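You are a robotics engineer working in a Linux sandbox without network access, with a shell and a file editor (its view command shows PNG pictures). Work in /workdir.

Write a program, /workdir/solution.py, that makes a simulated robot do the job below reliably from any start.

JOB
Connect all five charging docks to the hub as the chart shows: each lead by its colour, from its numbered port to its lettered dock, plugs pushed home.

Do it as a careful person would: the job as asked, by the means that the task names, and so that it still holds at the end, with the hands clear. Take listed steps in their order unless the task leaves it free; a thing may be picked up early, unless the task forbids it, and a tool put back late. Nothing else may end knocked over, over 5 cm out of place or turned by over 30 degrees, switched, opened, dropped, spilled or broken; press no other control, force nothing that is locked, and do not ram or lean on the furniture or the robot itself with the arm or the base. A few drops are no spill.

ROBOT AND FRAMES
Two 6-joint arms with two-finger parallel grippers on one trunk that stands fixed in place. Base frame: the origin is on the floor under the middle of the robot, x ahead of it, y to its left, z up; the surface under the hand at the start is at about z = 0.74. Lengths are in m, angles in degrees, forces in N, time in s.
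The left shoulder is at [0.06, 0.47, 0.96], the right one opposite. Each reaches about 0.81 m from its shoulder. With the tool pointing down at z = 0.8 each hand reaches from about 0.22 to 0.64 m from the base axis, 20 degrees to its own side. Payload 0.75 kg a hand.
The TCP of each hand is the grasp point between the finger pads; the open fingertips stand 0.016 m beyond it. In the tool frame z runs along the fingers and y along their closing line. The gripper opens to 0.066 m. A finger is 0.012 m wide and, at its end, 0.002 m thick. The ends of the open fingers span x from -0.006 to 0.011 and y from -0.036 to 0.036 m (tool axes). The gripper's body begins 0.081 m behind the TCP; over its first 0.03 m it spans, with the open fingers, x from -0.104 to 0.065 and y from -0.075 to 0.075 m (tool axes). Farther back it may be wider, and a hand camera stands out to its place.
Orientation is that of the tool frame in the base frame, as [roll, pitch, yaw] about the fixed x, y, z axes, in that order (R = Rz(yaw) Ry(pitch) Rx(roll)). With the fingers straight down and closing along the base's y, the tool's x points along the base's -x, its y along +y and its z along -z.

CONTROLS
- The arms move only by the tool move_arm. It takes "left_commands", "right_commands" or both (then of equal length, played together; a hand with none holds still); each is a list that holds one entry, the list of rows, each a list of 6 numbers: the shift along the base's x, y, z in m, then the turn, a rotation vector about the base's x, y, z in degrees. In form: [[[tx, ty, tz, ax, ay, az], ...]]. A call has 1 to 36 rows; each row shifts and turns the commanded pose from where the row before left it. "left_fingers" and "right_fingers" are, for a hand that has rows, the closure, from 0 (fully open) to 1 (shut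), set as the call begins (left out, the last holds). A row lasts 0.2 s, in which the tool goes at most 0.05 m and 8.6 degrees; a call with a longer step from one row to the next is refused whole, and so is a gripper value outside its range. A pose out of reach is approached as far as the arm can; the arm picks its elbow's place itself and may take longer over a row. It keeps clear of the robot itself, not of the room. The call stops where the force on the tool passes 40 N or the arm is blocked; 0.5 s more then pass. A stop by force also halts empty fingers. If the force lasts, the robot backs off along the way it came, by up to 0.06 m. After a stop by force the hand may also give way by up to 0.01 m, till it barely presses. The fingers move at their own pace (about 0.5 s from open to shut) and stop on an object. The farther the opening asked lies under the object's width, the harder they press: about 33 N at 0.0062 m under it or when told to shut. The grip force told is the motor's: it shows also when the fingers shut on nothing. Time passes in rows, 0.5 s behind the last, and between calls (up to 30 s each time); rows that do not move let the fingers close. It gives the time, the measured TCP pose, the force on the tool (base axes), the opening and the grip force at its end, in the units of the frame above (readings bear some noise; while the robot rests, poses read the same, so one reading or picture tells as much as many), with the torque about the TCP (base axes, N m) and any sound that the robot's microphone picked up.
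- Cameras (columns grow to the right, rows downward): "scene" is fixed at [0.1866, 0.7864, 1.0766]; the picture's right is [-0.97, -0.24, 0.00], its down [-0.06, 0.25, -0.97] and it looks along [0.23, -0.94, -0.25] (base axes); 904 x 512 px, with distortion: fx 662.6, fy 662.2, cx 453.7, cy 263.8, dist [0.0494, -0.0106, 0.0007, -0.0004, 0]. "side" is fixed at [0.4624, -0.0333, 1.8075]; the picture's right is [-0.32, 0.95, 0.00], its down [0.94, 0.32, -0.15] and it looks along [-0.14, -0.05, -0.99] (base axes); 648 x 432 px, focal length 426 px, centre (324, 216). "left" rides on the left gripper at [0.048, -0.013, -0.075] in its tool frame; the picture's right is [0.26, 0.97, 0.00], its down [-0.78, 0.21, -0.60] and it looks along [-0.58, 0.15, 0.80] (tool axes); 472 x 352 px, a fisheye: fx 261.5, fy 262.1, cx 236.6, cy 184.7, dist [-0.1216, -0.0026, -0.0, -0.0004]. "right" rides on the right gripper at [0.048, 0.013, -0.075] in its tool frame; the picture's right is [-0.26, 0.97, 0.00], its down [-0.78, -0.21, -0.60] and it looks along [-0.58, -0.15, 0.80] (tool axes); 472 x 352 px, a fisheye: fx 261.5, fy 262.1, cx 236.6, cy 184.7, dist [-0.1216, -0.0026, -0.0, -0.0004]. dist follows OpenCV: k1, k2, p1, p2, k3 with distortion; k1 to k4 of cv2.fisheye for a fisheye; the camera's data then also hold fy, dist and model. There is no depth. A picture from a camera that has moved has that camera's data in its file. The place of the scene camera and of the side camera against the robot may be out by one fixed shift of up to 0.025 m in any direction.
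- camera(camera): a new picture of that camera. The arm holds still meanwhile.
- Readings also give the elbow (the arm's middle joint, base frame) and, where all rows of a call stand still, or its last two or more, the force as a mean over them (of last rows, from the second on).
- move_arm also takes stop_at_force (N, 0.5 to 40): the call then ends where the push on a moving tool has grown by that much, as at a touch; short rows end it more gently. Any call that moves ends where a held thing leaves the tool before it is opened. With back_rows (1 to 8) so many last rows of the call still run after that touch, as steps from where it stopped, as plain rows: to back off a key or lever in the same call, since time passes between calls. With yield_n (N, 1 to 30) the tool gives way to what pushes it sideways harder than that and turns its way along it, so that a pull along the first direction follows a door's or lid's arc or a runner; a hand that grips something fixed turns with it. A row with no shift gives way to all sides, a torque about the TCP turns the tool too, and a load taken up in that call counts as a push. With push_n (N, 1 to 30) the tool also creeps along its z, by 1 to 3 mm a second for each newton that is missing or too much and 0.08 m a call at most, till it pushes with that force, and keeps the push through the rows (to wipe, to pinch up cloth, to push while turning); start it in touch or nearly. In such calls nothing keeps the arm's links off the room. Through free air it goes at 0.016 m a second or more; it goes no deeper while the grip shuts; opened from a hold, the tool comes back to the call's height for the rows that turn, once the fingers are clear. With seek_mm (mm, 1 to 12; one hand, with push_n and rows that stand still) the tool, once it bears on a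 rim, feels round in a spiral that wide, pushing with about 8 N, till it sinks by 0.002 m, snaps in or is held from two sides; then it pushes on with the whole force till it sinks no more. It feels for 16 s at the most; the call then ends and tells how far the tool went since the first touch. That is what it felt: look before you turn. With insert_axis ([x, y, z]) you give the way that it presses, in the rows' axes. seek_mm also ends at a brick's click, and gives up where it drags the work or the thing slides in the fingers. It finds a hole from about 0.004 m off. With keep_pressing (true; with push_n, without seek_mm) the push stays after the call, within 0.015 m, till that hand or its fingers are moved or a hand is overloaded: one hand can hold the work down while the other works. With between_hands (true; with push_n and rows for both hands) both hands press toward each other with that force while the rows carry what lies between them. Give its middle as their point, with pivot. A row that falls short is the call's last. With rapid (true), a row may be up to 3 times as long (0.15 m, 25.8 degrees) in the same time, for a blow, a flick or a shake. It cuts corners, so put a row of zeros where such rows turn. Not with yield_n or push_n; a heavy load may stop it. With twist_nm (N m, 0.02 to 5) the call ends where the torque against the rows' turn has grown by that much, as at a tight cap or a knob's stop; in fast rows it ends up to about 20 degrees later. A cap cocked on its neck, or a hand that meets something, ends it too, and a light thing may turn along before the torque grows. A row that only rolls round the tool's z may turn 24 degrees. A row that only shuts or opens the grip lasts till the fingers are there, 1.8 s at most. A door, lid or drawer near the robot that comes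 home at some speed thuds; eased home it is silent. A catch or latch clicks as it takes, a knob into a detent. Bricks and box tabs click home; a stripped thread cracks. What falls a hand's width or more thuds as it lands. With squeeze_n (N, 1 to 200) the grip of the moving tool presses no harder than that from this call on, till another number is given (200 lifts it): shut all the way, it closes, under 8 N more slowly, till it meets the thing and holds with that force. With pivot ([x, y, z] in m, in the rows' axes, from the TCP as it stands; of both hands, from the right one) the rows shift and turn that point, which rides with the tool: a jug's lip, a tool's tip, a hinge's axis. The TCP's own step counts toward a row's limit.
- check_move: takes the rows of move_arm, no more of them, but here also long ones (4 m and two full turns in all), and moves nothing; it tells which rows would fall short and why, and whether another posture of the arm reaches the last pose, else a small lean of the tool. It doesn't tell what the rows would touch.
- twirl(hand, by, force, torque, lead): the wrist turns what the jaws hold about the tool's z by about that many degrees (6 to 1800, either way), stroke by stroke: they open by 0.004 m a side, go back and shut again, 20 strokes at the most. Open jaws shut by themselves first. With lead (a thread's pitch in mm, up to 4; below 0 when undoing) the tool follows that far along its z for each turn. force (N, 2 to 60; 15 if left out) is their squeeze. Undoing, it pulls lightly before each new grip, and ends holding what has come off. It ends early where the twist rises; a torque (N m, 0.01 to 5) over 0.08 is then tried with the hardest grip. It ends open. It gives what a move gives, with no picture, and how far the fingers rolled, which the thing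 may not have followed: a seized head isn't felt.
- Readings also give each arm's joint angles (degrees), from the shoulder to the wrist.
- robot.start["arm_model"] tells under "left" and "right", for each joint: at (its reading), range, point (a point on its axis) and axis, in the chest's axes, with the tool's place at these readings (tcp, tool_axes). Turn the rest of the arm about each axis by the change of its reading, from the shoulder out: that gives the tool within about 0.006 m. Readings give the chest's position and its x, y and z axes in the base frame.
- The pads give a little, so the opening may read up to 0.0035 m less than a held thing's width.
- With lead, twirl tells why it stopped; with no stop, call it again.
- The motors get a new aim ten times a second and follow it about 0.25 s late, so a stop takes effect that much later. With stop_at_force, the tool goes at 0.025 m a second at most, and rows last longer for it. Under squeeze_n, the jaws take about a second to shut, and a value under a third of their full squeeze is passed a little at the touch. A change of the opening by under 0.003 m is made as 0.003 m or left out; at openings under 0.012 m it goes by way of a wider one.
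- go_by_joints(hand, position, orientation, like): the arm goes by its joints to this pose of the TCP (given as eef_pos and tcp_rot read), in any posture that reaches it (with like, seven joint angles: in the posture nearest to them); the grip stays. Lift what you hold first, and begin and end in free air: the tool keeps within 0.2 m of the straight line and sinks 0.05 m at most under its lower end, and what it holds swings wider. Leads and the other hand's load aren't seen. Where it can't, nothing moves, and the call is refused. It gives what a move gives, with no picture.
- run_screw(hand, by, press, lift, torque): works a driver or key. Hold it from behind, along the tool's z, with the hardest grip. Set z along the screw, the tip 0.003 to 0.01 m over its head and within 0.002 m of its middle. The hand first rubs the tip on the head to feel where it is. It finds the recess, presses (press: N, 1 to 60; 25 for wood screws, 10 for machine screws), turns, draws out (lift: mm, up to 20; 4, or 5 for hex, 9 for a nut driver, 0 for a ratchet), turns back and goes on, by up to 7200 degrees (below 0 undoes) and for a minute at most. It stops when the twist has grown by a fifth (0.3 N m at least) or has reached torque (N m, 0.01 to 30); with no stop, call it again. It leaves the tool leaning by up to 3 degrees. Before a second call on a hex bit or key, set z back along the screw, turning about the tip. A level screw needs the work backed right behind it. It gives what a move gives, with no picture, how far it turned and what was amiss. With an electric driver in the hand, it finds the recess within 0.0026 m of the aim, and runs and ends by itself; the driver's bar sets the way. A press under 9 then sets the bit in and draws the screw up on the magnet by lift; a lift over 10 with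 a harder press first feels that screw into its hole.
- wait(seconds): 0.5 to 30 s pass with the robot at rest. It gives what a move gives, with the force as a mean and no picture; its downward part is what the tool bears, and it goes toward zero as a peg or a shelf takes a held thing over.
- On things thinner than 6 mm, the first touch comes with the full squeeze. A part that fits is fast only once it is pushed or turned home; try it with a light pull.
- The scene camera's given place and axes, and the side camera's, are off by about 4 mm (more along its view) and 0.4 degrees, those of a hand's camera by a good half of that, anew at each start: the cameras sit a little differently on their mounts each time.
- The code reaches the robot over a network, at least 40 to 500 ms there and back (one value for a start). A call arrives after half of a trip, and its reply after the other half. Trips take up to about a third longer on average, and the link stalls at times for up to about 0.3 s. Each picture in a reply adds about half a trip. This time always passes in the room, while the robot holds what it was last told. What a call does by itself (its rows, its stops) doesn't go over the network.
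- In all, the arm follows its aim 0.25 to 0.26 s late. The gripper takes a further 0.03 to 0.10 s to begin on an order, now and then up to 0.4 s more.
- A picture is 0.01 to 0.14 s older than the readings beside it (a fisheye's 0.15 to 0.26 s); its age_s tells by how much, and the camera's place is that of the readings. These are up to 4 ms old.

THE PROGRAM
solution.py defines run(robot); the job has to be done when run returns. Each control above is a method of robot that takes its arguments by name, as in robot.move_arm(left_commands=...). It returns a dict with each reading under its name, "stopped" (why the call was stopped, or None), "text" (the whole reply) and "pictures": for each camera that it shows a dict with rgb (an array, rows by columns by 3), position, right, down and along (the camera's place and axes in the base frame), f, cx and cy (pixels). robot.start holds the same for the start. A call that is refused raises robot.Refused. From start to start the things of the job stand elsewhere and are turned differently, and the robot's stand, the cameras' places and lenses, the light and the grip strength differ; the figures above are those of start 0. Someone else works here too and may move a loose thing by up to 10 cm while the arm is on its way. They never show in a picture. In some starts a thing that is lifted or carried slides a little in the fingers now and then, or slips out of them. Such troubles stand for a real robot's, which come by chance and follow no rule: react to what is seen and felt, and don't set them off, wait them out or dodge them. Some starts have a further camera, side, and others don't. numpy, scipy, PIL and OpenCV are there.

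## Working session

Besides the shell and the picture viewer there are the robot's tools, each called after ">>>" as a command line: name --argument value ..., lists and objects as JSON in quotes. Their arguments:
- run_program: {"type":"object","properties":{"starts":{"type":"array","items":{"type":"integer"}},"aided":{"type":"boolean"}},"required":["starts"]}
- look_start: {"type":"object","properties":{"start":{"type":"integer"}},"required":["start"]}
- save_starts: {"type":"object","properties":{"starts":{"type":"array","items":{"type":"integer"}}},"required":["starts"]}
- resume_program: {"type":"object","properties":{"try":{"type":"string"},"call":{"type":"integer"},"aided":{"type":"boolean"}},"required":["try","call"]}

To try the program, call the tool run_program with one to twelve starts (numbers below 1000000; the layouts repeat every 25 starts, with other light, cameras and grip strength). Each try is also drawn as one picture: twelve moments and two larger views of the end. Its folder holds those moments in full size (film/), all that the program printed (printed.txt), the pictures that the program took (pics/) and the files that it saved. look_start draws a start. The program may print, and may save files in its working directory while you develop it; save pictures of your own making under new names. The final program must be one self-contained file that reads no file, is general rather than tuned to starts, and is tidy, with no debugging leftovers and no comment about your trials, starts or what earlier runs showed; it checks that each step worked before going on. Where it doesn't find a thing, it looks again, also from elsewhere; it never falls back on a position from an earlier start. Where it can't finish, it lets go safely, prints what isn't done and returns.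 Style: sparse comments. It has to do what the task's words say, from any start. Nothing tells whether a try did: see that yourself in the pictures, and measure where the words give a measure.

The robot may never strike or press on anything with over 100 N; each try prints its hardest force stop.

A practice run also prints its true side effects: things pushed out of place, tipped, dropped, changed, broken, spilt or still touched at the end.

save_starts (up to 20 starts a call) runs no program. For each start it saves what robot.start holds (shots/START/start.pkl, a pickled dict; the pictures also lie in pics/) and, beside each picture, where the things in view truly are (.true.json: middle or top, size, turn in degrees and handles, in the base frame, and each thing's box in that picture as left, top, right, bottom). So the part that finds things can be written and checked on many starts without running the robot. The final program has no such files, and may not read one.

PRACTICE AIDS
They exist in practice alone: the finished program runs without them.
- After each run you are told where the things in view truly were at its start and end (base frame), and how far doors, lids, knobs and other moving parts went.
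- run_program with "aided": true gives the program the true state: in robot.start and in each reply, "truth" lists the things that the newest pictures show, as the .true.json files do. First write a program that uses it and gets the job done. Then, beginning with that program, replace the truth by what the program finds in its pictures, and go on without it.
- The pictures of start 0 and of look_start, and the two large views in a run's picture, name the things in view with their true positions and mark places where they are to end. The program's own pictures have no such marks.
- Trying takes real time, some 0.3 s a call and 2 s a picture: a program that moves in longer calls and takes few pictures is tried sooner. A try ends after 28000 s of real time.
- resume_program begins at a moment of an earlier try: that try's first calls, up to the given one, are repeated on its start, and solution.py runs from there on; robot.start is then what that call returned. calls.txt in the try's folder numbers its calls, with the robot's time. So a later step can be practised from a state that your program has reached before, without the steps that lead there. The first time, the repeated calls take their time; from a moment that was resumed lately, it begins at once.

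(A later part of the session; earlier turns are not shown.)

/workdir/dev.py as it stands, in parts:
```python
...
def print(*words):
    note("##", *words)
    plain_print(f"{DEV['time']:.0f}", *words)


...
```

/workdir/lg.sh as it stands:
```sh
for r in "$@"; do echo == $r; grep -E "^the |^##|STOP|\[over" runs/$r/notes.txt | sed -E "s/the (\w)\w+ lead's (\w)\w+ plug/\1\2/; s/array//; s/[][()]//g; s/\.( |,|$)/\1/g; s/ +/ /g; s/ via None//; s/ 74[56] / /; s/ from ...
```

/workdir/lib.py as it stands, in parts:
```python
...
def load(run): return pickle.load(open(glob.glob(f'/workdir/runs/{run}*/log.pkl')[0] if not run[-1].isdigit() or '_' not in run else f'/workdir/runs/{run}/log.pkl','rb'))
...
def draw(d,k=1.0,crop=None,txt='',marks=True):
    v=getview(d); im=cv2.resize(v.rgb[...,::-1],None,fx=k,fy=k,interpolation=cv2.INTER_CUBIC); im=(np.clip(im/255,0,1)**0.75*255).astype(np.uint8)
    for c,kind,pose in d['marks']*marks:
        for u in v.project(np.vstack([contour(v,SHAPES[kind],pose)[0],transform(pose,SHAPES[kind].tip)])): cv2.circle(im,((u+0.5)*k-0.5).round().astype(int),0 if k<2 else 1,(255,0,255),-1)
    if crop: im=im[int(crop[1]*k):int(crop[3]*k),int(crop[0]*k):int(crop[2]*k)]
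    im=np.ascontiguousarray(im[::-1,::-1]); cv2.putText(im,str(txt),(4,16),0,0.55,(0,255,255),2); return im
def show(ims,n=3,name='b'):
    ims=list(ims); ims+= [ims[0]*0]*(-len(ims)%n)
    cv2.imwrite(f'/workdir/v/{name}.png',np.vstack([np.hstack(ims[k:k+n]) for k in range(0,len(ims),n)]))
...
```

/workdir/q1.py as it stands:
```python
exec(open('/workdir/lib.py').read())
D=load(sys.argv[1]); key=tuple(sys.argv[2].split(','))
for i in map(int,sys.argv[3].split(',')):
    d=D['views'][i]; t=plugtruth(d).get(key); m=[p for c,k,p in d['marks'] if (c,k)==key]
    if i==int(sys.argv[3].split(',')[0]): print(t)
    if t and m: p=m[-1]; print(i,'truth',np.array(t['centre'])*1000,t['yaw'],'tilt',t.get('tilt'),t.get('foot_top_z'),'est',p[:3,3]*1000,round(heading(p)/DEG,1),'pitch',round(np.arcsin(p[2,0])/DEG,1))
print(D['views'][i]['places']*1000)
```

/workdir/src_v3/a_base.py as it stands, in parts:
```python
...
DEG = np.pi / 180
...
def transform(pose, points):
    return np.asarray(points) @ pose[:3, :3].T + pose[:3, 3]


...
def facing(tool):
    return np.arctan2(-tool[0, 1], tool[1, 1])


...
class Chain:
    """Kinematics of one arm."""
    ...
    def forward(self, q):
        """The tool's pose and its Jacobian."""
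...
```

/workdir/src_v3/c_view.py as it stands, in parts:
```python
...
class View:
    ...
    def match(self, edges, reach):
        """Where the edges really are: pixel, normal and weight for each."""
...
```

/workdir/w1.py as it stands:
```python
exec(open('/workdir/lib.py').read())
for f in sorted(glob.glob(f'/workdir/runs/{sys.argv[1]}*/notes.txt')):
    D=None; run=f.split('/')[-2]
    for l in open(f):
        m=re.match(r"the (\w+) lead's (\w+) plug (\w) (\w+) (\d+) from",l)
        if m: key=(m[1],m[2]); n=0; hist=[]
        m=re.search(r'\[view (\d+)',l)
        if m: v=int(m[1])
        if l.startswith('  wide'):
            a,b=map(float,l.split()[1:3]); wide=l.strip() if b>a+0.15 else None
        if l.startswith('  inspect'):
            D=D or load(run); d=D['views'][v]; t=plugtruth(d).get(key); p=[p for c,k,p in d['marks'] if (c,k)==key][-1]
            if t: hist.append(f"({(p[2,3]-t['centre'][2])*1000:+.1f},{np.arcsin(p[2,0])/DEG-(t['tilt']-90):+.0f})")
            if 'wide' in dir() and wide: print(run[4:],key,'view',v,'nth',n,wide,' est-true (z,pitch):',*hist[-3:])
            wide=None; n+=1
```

```bash
cd /workdir; cat > v2.py <<'E'
exec(open('/workdir/lib.py').read())
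ims=[]
for a in sys.argv[1:]:
    run,idx=a.split(':'); D=load(run)
    for i in idx.split(','): ims.append(draw(D['views'][int(i)],1.0,None,f'{run[4:]}:{i}'))
show(ims,3)
E
python3 v2.py 018_start11:77,78,79; python3 q1.py 018_start11 red,round 77,78,79,80 | cut -c1-150 | head -5
```

```text
{'name': 'red round plug', 'centre': [0.426, 0.068, 0.746], 'size': [0.012, 0.012, 0.048], 'yaw': -92.0, 'tilt': 90, 'foot_top_z': [0.739, 0.753]}
77 truth [426.  68. 746.] -92.0 tilt 90 [0.739, 0.753] est [428.4  70.8 745.7] -2.1 pitch -0.2
78 truth [426.  68. 746.] -92.0 tilt 90 [0.739, 0.753] est [429.5  71.1 745.3] -2.1 pitch -0.9
79 truth [416.  72. 790.] -87.0 tilt 91 [0.781, 0.798] est [419.5  75.3 788.4] 1.9 pitch -0.4
80 truth [475. 247. 777.] -89.0 tilt 91 [0.769, 0.786] est [479.2 250.1 775.5] 0.4 pitch -0.1
```

View /workdir/v/b.png

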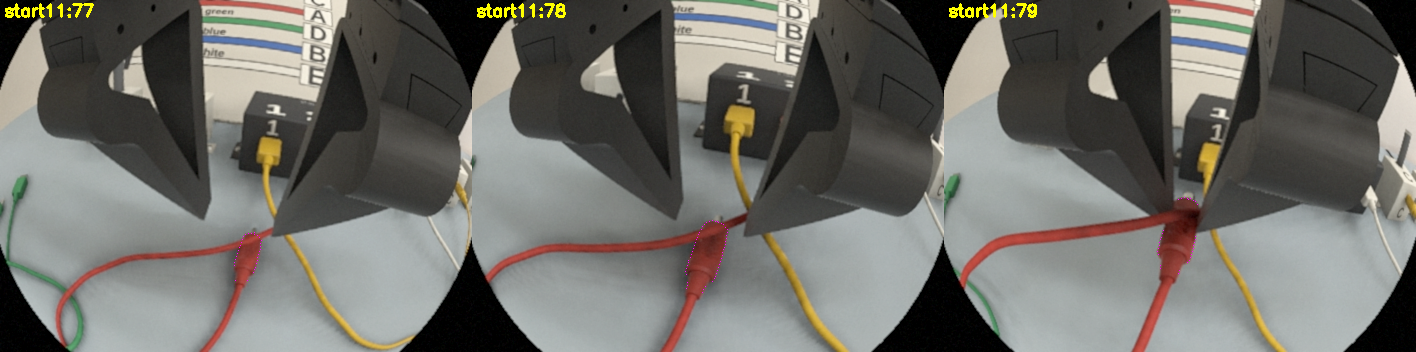

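```bash
cd /workdir; grep -B9 "grip on the white" runs/018_start26/notes.txt | cut -c1-170; echo; grep -B8 -A3 "robot's body" runs/018_start6/notes.txt | cut -c1-190; bash lg.sh 018_start3 | tail -22 | tr '\n' ';'; python3 w1.py 018 | cut -c1-150
```

```text
  gap yellow round share 0.93 colour 1.00 [ 0.5  0.2 -0. ]
      [over 3]
the white lead's flat plug 5 right 22 from [ 437. -268.  745.] -9 via None
      [view 32 call 113 t 147 right fit 0.68]
  locate flat score 0.82 det 5.8 share 0.81 clutter 0 [ 434.4 -267.5  745.9] -8.7 roll 0.0 moved [-2.6  0.5  0.9]
      [view 33 call 115 t 149 right fit 0.59]
  locate flat score 0.85 det 8.1 share 0.67 clutter 0 [ 436.5 -267.5  746.5] -8.5 roll -29.0 moved [-0.5  0.5  1.5]
  down [-0.  -0.1  1.2] [-4.4 -3.7  5.4]
      [view 34 call 121 t 156 right fit 0.52]
## the grip on the white lead's flat plug is not right (0.0 mm)

  locate round score 0.86 det 5.4 share 0.89 clutter 0 [312.3  83.9 745.9] -12.0 roll 0.0 moved [ 1.3  0.9 -0.1]
      [view 128 call 470 t 765 left fit 0.41]
  locate round score 0.81 det 6.6 share 0.86 clutter 0 [313.9  83.3 745.7] -11.3 roll 0.0 moved [ 1.9 -0.7 -0.3]
  down [ 0.3 -0.8 -0.2] [-4.3  4.6  6. ]
      [view 129 call 475 t 772 left fit 0.37]
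  wide 0.59 0.59 [-1.9 -0.1 -0.4 -0.   0.2  0.9]
  inspect share 0.59 [-2.  -0.1 -0.4 -0.   0.   0.6] w 10.6
      [view 130 call 477 t 776 left fit 0.59]
##       !! left hand out of reach, approached as far as the arm can: row 5 (row 5: the arm would meet the robot's body; short by 0.012 m and 0.0 degrees)
      [view 131 call 483 t 784 left fit 0.59]
## the left arm was stopped: out of reach
      [view 132 call 486 t 793 right fit 0.57]
rf 2 L28 409 159 4 @9;rr A L22 293 19 -32 @10;br B R15 432 -408 -33 via 329, -160, 27 @11;bf 4 R28 370 -410 37 via 329, -240, 0;## bf is not where it was;bf 4 R22 360 -377 -52 via 329, -240, 0 @12;br B R15 319 -162 32 via 329, 50, 27 @13;bf 4 R22 329 -239 0;## bf is not where it was;bf 4 R22 318 -200 -68 @14;br B L22 329 47 63;## br has to be taken another way;br B R22 341 56 119 via 329, -70, -70 @15;br B L22 344 -62 -55 @16;gf 3 L15 489 379 -5 via 329, 350, 42 @17;gr D L22 478 293 -7 via 329, 10, -39 @18;gf 3 L40 325 351 43 @19;gr D R22 332 9 -44;## gr is not where it was;gr D R22 332 -26 -53 @20;## calls 505 time 850.6 cpu 74.9;;start10 ('green', 'flat') view 75 nth 0 wide 0.53 0.94 [ 0.   0.1 -2.8  0.   1.1  0.4]  est-true (z,pitch): (-0.7,-1)
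start11 ('red', 'round') view 79 nth 0 wide 0.12 0.83 [-0.6  0.1 -7.2 -0.1  1.   3.2]  est-true (z,pitch): (-1.6,-1)
start11 ('blue', 'round') view 85 nth 0 wide 0.43 0.89 [-0.6 -0.1 -3.4  0.   1.2  0.6]  est-true (z,pitch): (+0.1,-1)
start2 ('blue', 'flat') view 96 nth 0 wide 0.58 0.95 [-0.3 -0.2 -2.7 -0.1  1.5  0.1]  est-true (z,pitch): (+1.1,-2)
start26 ('white', 'flat') view 37 nth 0 wide 0.42 0.72 [-3.3 -0.1 -1.  -0.2 -0.   0.2]  est-true (z,pitch): (+0.1,+1)
start26 ('green', 'round') view 114 nth 0 wide 0.53 0.78 [ 2.1 -0.2 -2.4 -0.1  1.7 -0.8]  est-true (z,pitch): (-0.8,-2)
start26 ('blue', 'flat') view 120 nth 0 wide 0.46 0.95 [-0.4 -0.4 -3.8 -0.3  0.2  0.7]  est-true (z,pitch): (-0.4,-1)
start26 ('blue', 'round') view 125 nth 0 wide 0.53 0.93 [ 0.3 -0.3 -4.7 -0.   2.8 -0.3]  est-true (z,pitch): (-1.3,-2)
start26 ('blue', 'flat') view 130 nth 0 wide 0.44 0.95 [-1.1 -0.3 -3.7 -0.2 -0.7 -0.4]  est-true (z,pitch): (-0.1,-2)
start26 ('blue', 'round') view 136 nth 0 wide 0.34 0.76 [ 2.7 -0.2 -3.9 -0.  -0.1 -0.7]  est-true (z,pitch): (-1.0,-1)
start3 ('red', 'round') view 37 nth 0 wide 0.47 0.90 [ 1.5  0.1 -4.3 -0.   1.2  0.5]  est-true (z,pitch): (-1.5,-1)
start6 ('yellow', 'flat') view 39 nth 1 wide 0.60 0.84 [ 0.4 -0.   2.8  0.4  6.3 -1.2]  est-true (z,pitch): (-2.1,+5) (-0.5,-1)
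start6 ('blue', 'round') view 97 nth 0 wide 0.58 0.95 [-0.1 -0.1 -2.9 -0.   1.1  0.4]  est-true (z,pitch): (-0.1,-1)
start7 ('green', 'flat') view 58 nth 0 wide 0.50 0.92 [-0.1  0.1 -3.6  0.1  1.2 -0.3]  est-true (z,pitch): (-0.1,-1)
start9 ('green', 'round') view 85 nth 0 wide 0.59 0.77 [ 0.6  0.2 -2.1  0.   1.7 -0.2]  est-true (z,pitch): (-1.1,-3)
start9 ('blue', 'flat') view 120 nth 0 wide 0.43 0.91 [-1.2 -0.1 -2.9 -0.2  0.7 -0.2]  est-true (z,pitch): (+0.8,-1)
```

```bash
cd /workdir; python3 ins2.py 018 rf | grep -v "n=1 " | cut -c1-120; python3 ins2.py 018 rf | wc -l; for s in 9 26 2 6 7 10; do bash lg.sh 018_start$s | grep -E "^(b[rf] |## b)" | tail -n 4 | sed 's/ @[0-9]*//; s/\.[0-9]//' | tr '\n' ';'; echo; done
```

```text
 9 r2r22 n=2 y+2.7 z-1.5 x -1.0 -0.8  dz -0.3  dy -0.1
10 w5r22 n=2 y+1.9 z-2.0 x -4.0 -3.6 -3.3  dz -0.1 0.1  dy -0.9
26 w5r22 n=2 y+0.7 z-0.3 x -1.2 -1.0  dz 0.0  dy 0.0
 7 w5r22 n=2 y+1.1 z+0.0 x -1.5 -1.3  dz 0.0  dy 0.3
 6 y1l22 n=2 y+0.5 z-2.8 x -2.5 -2.7  dz 0.1  dy -0.3
26 wEr15 n=2 y+1.0 z-4.5 x -4.6 -4.5  dz 0.0  dy 0.0
10 rAl22 n=2 y-0.3 z-0.4 x -1.7 -1.4  dz 0.0  dy 0.0
 6 rAl22 n=2 y-0.6 z-0.6 x -1.8 -0.7 0.2 0.8 1.2 1.5 2.7 4.4  dz 0.0 -0.2 0.1 -0.1 -0.6 -0.8 -0.8  dy -0.2
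11 wEr22 n=3 y+0.7 z-1.2 x -1.8 -1.6  dz 0.1  dy 0.0
77
br B R8 439 -483 -8 via 318, -300 , 0;bf 4 R34 314 -230 19;br B R28 317 -302 9 via 318, -140 , -70;br B L34 318 -142 -72;
br B R8 416 -494 -19 via 312, -240, 0;bf 4 R22 306 -175 16;br B R28 311 -239 11 via 312, -120, -70;br B L28 310 -118 -72;
br B R15 471 -421 28 via 325, -240 , 0;bf 4 R22 298 -171 25;br B R28 325 -241 15 via 325, -70 , -70;br B L22 327 -67 -69;
br B R22 400 -405 -35 via 315, -140 , 0;bf 4 R22 311 -73 16;br B R22 313 -141 7 via 315, -100 , -70;br B L22 315 -103 -69;
br B R15 411 -420 -16 via 320, -170 , 0;bf 4 R22 317 -100 15;br B R22 319 -168 5 via 320, -40 , -70;br B L22 320 -39 -72;
br B R15 487 -384 8 via 322, -189.7, 0;bf 4 R40 320 -112 16;br B R8 321 -189 3 via 322, -9.5, -70;br B L22 321 -8 -72;
```

```bash
cd /workdir; python3 q1.py 018_start26 white,flat 32,33,34 | cut -c1-150 | head -4; grep -h "locate flat" runs/01[78]*/notes.txt | awk '{for(i=1;i<=NF;i++) if($i=="roll" && $(i+1)!="0.0") print}' | cut -c1-130; python3 v2.py 018_start26:32,33,34 018_start6:37,38,39
```

```text
{'name': 'white flat plug', 'centre': [0.439, -0.266, 0.745], 'size': [0.017, 0.01, 0.047], 'yaw': -98.0, 'tilt': 90, 'foot_top_z': [0.74, 0.75]}
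32 truth [ 439. -266.  745.] -98.0 tilt 90 [0.74, 0.75] est [ 434.4 -267.5  745.9] -8.7 pitch -0.4
33 truth [ 439. -266.  745.] -98.0 tilt 90 [0.74, 0.75] est [ 436.5 -267.5  746.5] -8.5 pitch -1.2
[[ 521.5  -56.9  740. ]
  locate flat score 0.85 det 8.1 share 0.67 clutter 0 [ 436.5 -267.5  746.5] -8.5 roll -29.0 moved [-0.5  0.5  1.5]
```

View /workdir/v/b.png

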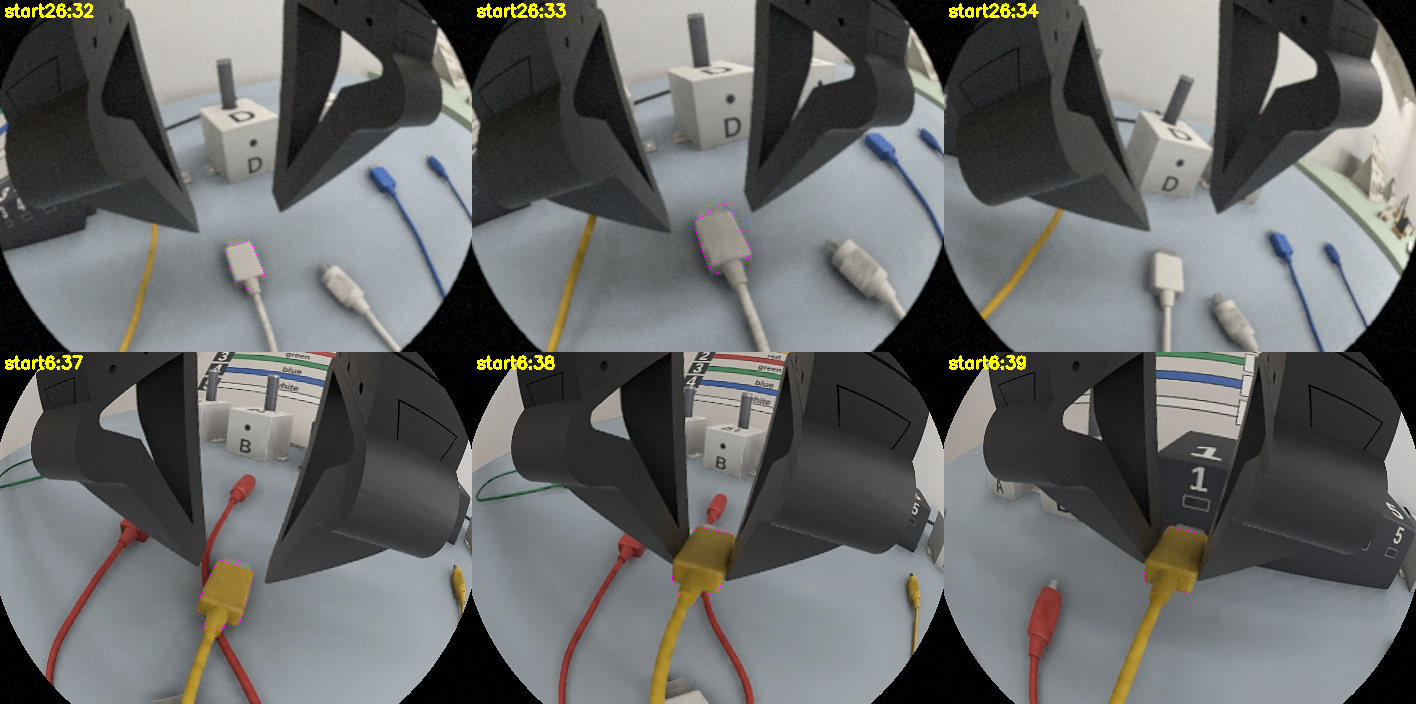

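```bash
cd /workdir; bash lg.sh 018_start6 | tail -12; sed -n 1,200p src/c_view.py | grep -n "def \|^[A-Z_]* =" ; grep -n -A22 "^def fingers" src/c_view.py
```

```text
bf 4 R22 311 -73 16 @14
br B R22 313 -141 7 via 315.1, -100 , -70 @15
br B L22 315 -103 -69 @16
gr D L8 354 290 -25 via 315.1, 80 , -49 @17
gf 3 L15 437 325 -37 via 315.1, 140 , 0 @18
gr D L46 311 83 -12 via 290.1, -150 , -32
## !! Lhand out of reach, approached as far as the arm can: row 5 row 5: the arm would meet the robo
## the Larm was stopped: out of reach
gf 3 L40 316 141 -5 @19
gr D R22 288 -150 -36 @20
## calls 561 time 913.6 cpu 87.3

8:FINGER = [
14:EDGE = np.dtype([("point", float, 3), ("tangent", float, 3), ("bright", float, 3), ("faces", float, (2, 3)),
18:def straight_edge(start, end, count, bright, faces=0, radius=0, line=False):
28:def sample(image, uv):
36:def blur(image, sigma):
40:def across(uv, normal, reach):
48:def peak(steps, response, reach):
59:def robust(residual, scale):
63:def picture_pose(picture):
71:    def __init__(self, picture, pose):
83:    def eye(self):
86:    def pixels(self, local):
91:    def project(self, points):
94:    def shows(self, points):
97:    def outline(self, corners):
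105:    def cover(self, bodies, margin=0):
115:    def normals(self, points, tangents, toward):
121:    def match(self, edges, reach):
131:    def misfit(self, points, target, normal):
137:    def slopes(self, sigma):
144:def on_fingers(points, width):
149:def fingers(tool, width):
153:def fit_mount(picture, mount):
149:def fingers(tool, width):
150-    return [transform(tool, side) for hull in FINGER for side in on_fingers(hull, width)]
151-
152-
153-def fit_mount(picture, mount):
154-    """The camera's true pose on the hand, from the edges of the open fingers."""
155-    lines = [(TIP_OUTER, 0.25 * TIP_OUTER + 0.75 * NECK, 14, (1, 1, 0.5)),
156-             (TIP_FAR, 0.2 * TIP_FAR + 0.8 * HEEL, 20, (-1, -1, 0.2)), (TIP_NEAR, TIP_FAR, 3, (0, -1, 1))]
157-    edges = np.concatenate([straight_edge(*ends, count, np.multiply(bright, (1, sign, 1)))
158-                            for *line, count, bright in lines for ends, sign in zip(on_fingers(line, Arm.OPEN), (1, -1))])
159-    view, change = View(picture, mount), np.zeros(6)
160-    shifts = np.mgrid[-11:12, -11:12, -10:11:2].reshape(3, -1).T * MM
161-    normal = view.normals(edges["point"], edges["tangent"], edges["bright"])[1]
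162-    scores = (sample(view.slopes(2), view.project(edges["point"] - shifts[:, None])) * normal).sum((1, 2))
163-    change[:3] = shifts[scores.argmax()]
164-    view.pose = twisted(mount, change)
165-    prior = np.diag(np.r_[np.full(3, 4 * MM), np.full(3, 0.25 * DEG)] ** -2)
166-    for reach in (6, 4, 3, 2, 2):
167-        target, normal, weight = view.match(edges, reach)
168-        for _ in range(2):
169-            residual, gradient = view.misfit(edges["point"], target, normal)
170-            jacobian = np.c_[-gradient, np.cross(gradient, edges["point"] - view.eye)]
171-            weighted = jacobian.T * weight * robust(residual, 0.6 * reach) * 2
```

```bash
cd /workdir; cat > k1.py <<'E'
exec(open('/workdir/lib.py').read())
rows=[]
for f in sorted(glob.glob('/workdir/runs/01[78]*/log.pkl')):
    D=pickle.load(open(f,'rb')); C={s:Chain(D['start'],s) for s in ('left','right')}
    for i,d in enumerate(D['views']):
        c=C[d['side']]; P=c.forward(d['q'])[0]; w=transform(P,c.wrist); rows.append((w[0],f.split('/')[-2][4:],i,d['side'],w*1000,P[:3,3]*1000,round(facing(P)/DEG),np.degrees(d['q']).round()))
print(c.wrist,c.points[1],c.points[2])
for r in sorted(rows,key=lambda r:r[0])[:14]: print(*r[1:])
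print([r[1:] for r in rows if r[1]=='start6' and r[2] in (130,131)])
E
python3 k1.py
```

```text
[-0.  -0.  -0.2] [0.1 0.5 1. ] [0.2 0.3 1.1]
start6 131 left [135.5 -59.3 997.5] [ 261.7 -140.8  865.8] -32 [ 82.  47.  67. -55.  44.  83.]
start6 127 left [143.7 119.2 953.6] [288.3  85.6 820. ] -13 [ 77.  27. 118. -81.  42. 130.]
start6 129 left [150.3 114.8 938.8] [294.9  83.9 804.5] -13 [ 76.  30. 117. -82.  42. 132.]
start8 132 left [150.8 166.4 953.1] [300.2 144.9 822.2] -6 [ 73.  22. 128. -86.  43. 142.]
start6 133 left [162.3 154.4 963.9] [294.5 143.9 814.5] -6 [ 72.  22. 125. -72.  40. 127.]
start6 130 left [163.5 -70.5 921.7] [ 290.6 -144.7  786.6] -32 [ 79.  59.  60. -57.  41.  84.]
start8 131 left [164.7 -60.8 962.5] [ 280.2 -129.6  814.8] -30 [ 79.  52.  65. -47.  43.  79.]
start8 127 left [166.7 115.  969.8] [296.8  77.2 823. ] -15 [ 73.  26. 116. -73.  36. 119.]
start4 119 right [ 167.8 -181.6  976.2] [ 292.7 -157.2  822.3] 7 [ 70.  17. 130. -76.  34. 129.]
start6 128 left [168.6 114.6 910.9] [312.7  80.5 776.8] -13 [ 73.  35. 115. -89.  40. 137.]
start0 31 right [ 171.1 -278.5  982.1] [ 272.8 -233.8  816.1] 24 [ 60.   6. 148. -97.  19. 129.]
start11 88 right [ 172.8 -213.6 1000.6] [ 253.5 -212.7  817.9] 3 [ 66.   9. 136. -43.  32.  99.]
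start8 129 left [174.  114.3 955.9] [303.1  74.3 808.9] -16 [ 72.  28. 115. -77.  35. 122.]
start0 24 right [ 175.  -273.8  977.4] [ 278.2 -230.8  811.8] 22 [ 60.   8. 147. -99.  20. 132.]
[('start6', 130, 'left', array([163.5, -70.5, 921.7]), array([ 290.6, -144.7,  786.6]), -32, array([ 79.,  59.,  60., -57.,  41.,  84.])), ('start6', 131, 'left', array([135.5, -59.3, 997.5]), array([ 261.7, -140.8,  865.8]), -32, array([ 82.,  47.,  67., -55.,  44.,  83.]))]
```

```bash
cd /workdir; cat > w2.py <<'E'
import re,glob,sys,numpy as np
R=[]
for f in sorted(glob.glob('runs/01[78]*/notes.txt')):
    for l in open(f):
        n=[float(x) for x in re.findall(r'-?\d+\.?\d*',l)]
        m=re.match(r"the (\w+) lead's (\w+) plug (\w) (\w+) (\d+) from \[\s*(\S+)\s+(\S+)",l)
        if m: c=dict(run=f.split('start')[1].split('/')[0],name=m[1][0]+m[2][0],side=m[4][0],pitch=int(m[5]),x=float(m[6]),y=float(m[7]),dz=0,eased=0); first=True
        if l.startswith('  locate'): c['lz']=n[6]
        if l.startswith('  down'): c['down']=n[2]; c['fz']=n[5]
        if l.startswith('  eased'): c['eased']=1
        if l.startswith('  wide') and first and n[1]>n[0]+.15: c['dz']=n[4]
        if l.startswith('  inspect') and first: c['dz']+=n[3]; first=False; R.append(c)
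print(len(R))
for k,edges in (('x',[0,330,380,430,600]),('pitch',[0,10,20,25,30,50]),('down',[-9,-1,0,1,2,9]),('fz',[-20,0,3,6,9,30]),('lz',[700,744.5,745.5,746.5,747.5,800])):
    print(k,*[f"[{a},{b}):n{len(v)} {np.mean(v):.1f}/{(np.array(v)<-2).mean():.2f}" for a,b in zip(edges,edges[1:]) for v in [[r['dz'] for r in R if a<=r[k]<b]] if v],sep='  ')
for r in R:
    if r['dz']<-2: print(*r.values())
E
python3 w2.py
```

```text
300
x  [0,330):n106 -0.6/0.08  [330,380):n32 -0.4/0.12  [380,430):n70 -0.4/0.07  [430,600):n92 -0.2/0.01
pitch  [0,10):n43 -0.4/0.05  [10,20):n39 -0.3/0.08  [20,25):n170 -0.4/0.05  [25,30):n24 -0.7/0.17  [30,50):n24 -0.4/0.04
down  [-9,-1):n6 -0.2/0.00  [-1,0):n114 -0.1/0.01  [0,1):n146 -0.4/0.06  [1,2):n32 -1.1/0.22  [2,9):n2 -4.6/1.00
fz  [0,3):n43 -0.3/0.02  [3,6):n95 -0.2/0.01  [6,9):n95 -0.1/0.01  [9,30):n67 -1.1/0.24
lz  [700,744.5):n57 -0.4/0.07  [744.5,745.5):n114 -0.5/0.07  [745.5,746.5):n93 -0.4/0.08  [746.5,747.5):n31 0.1/0.00  [747.5,800):n5 0.1/0.00
1 yr r 22 415.0 -87.0 -3.1 0 745.4 1.6 1.1
18 bf r 22 289.0 -188.0 -4.9 1 742.7 2.3 10.6
18 gr l 0 283.0 313.0 -4.6 1 745.4 0.9 11.0
4 br r 28 353.0 -404.0 -2.7 1 745.3 -0.3 13.5
5 br r 28 352.0 -304.0 -2.7 1 745.6 0.7 18.0
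10 gf l 22 370.0 356.0 -2.8 1 744.6 0.4 11.4
11 rr l 22 429.0 71.0 -7.2 0 745.3 1.8 4.1
11 br r 28 324.0 -351.0 -3.4 1 746.3 1.4 26.1
2 bf r 22 298.0 -171.0 -2.7 1 745.8 1.2 11.1
26 gr r 22 312.0 -219.0 -2.4 1 745.5 1.4 13.4
26 bf r 15 433.0 -449.0 -3.8 1 744.2 0.9 13.8
26 br r 8 416.0 -494.0 -4.7 1 745.0 0.9 11.1
26 bf r 22 306.0 -175.0 -3.7 1 744.2 1.0 17.6
26 br r 28 311.0 -239.0 -3.9 1 745.5 1.2 12.5
3 rr l 22 366.0 24.0 -4.3 0 746.4 3.0 6.9
6 br r 22 400.0 -405.0 -2.9 1 745.9 0.7 11.0
7 gf l 15 402.0 266.0 -3.6 1 744.6 0.1 9.8
9 gr l 15 318.0 180.0 -2.1 1 745.4 0.3 14.4
9 bf r 34 314.0 -230.0 -2.9 1 744.4 0.4 9.1
```

```bash
cd /workdir; grep -h -A1 "^  down" runs/018*/notes.txt | grep -B1 "eased" | grep -v "^--" | paste - - | awk '{gsub(/[][]/," "); print $4,$7,"->",$11,$14}' | head -40 | paste - - - -
```

```text
0.1 9.6 -> 0.4 -1.1	0.8 9.1 -> 2.2 -3.2	0.4 10.4 -> 0.4 -1.5	0.4 11.4 -> 2.5 -4.2
-0.6 10.4 -> -0.6 -2.3	0.6 18.4 -> 1.8 -3.8	0.6 10.9 -> 1. -2.9	1.4 26.1 -> 3.9 -3.7
0.3 15.3 -> 2.2 -3.1	0.6 10.5 -> 0.7 -2.9	0.2 13.8 -> 0.4 -1.5	-0. 10.9 -> 3.4 -2.2
-0.2 9.1 -> 0.3 -3.5	0.2 9.7 -> 1.2 -2.7	1.2 11.1 -> 3.3 -2.8	1.2 10.1 -> 2.1 -3.3
0.2 10.4 -> 0.3 -1.3	1.2 9.7 -> 2.5 -3.6	1.3 11.7 -> 2.1 -3.2	1.3 11.4 -> 1.3 -2.7
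0.3 12. -> 1.9 -3.	0.6 10.9 -> 0.8 -1.3	1.5 10.3 -> 1.6 -2.5	1.4 13.4 -> 1.7 -2.5
0.9 13.8 -> 3. -3.2	0.9 11.1 -> 2.6 -2.9	1. 17.6 -> 2.4 -1.7	1.2 12.5 -> 1.9 -5.2
-0.3 11.2 -> 0.4 -3.6	0.1 12.5 -> 1.3 -3.5	0.8 9.4 -> 2.1 -2.3	0. 9.7 -> 3.2 -2.8
0.7 11. -> 3.1 -2.4	0.1 9.8 -> 2.5 -3.4	-0.1 9.2 -> 0.2 -0.4	0.1 13.5 -> 2.2 -1.8
0.1 9.8 -> 0. -0.5	0.4 19.6 -> 0.8 -3.	0.3 14.4 -> 2.2 -3.8	-0.4 18.1 -> 0.8 -3.
```

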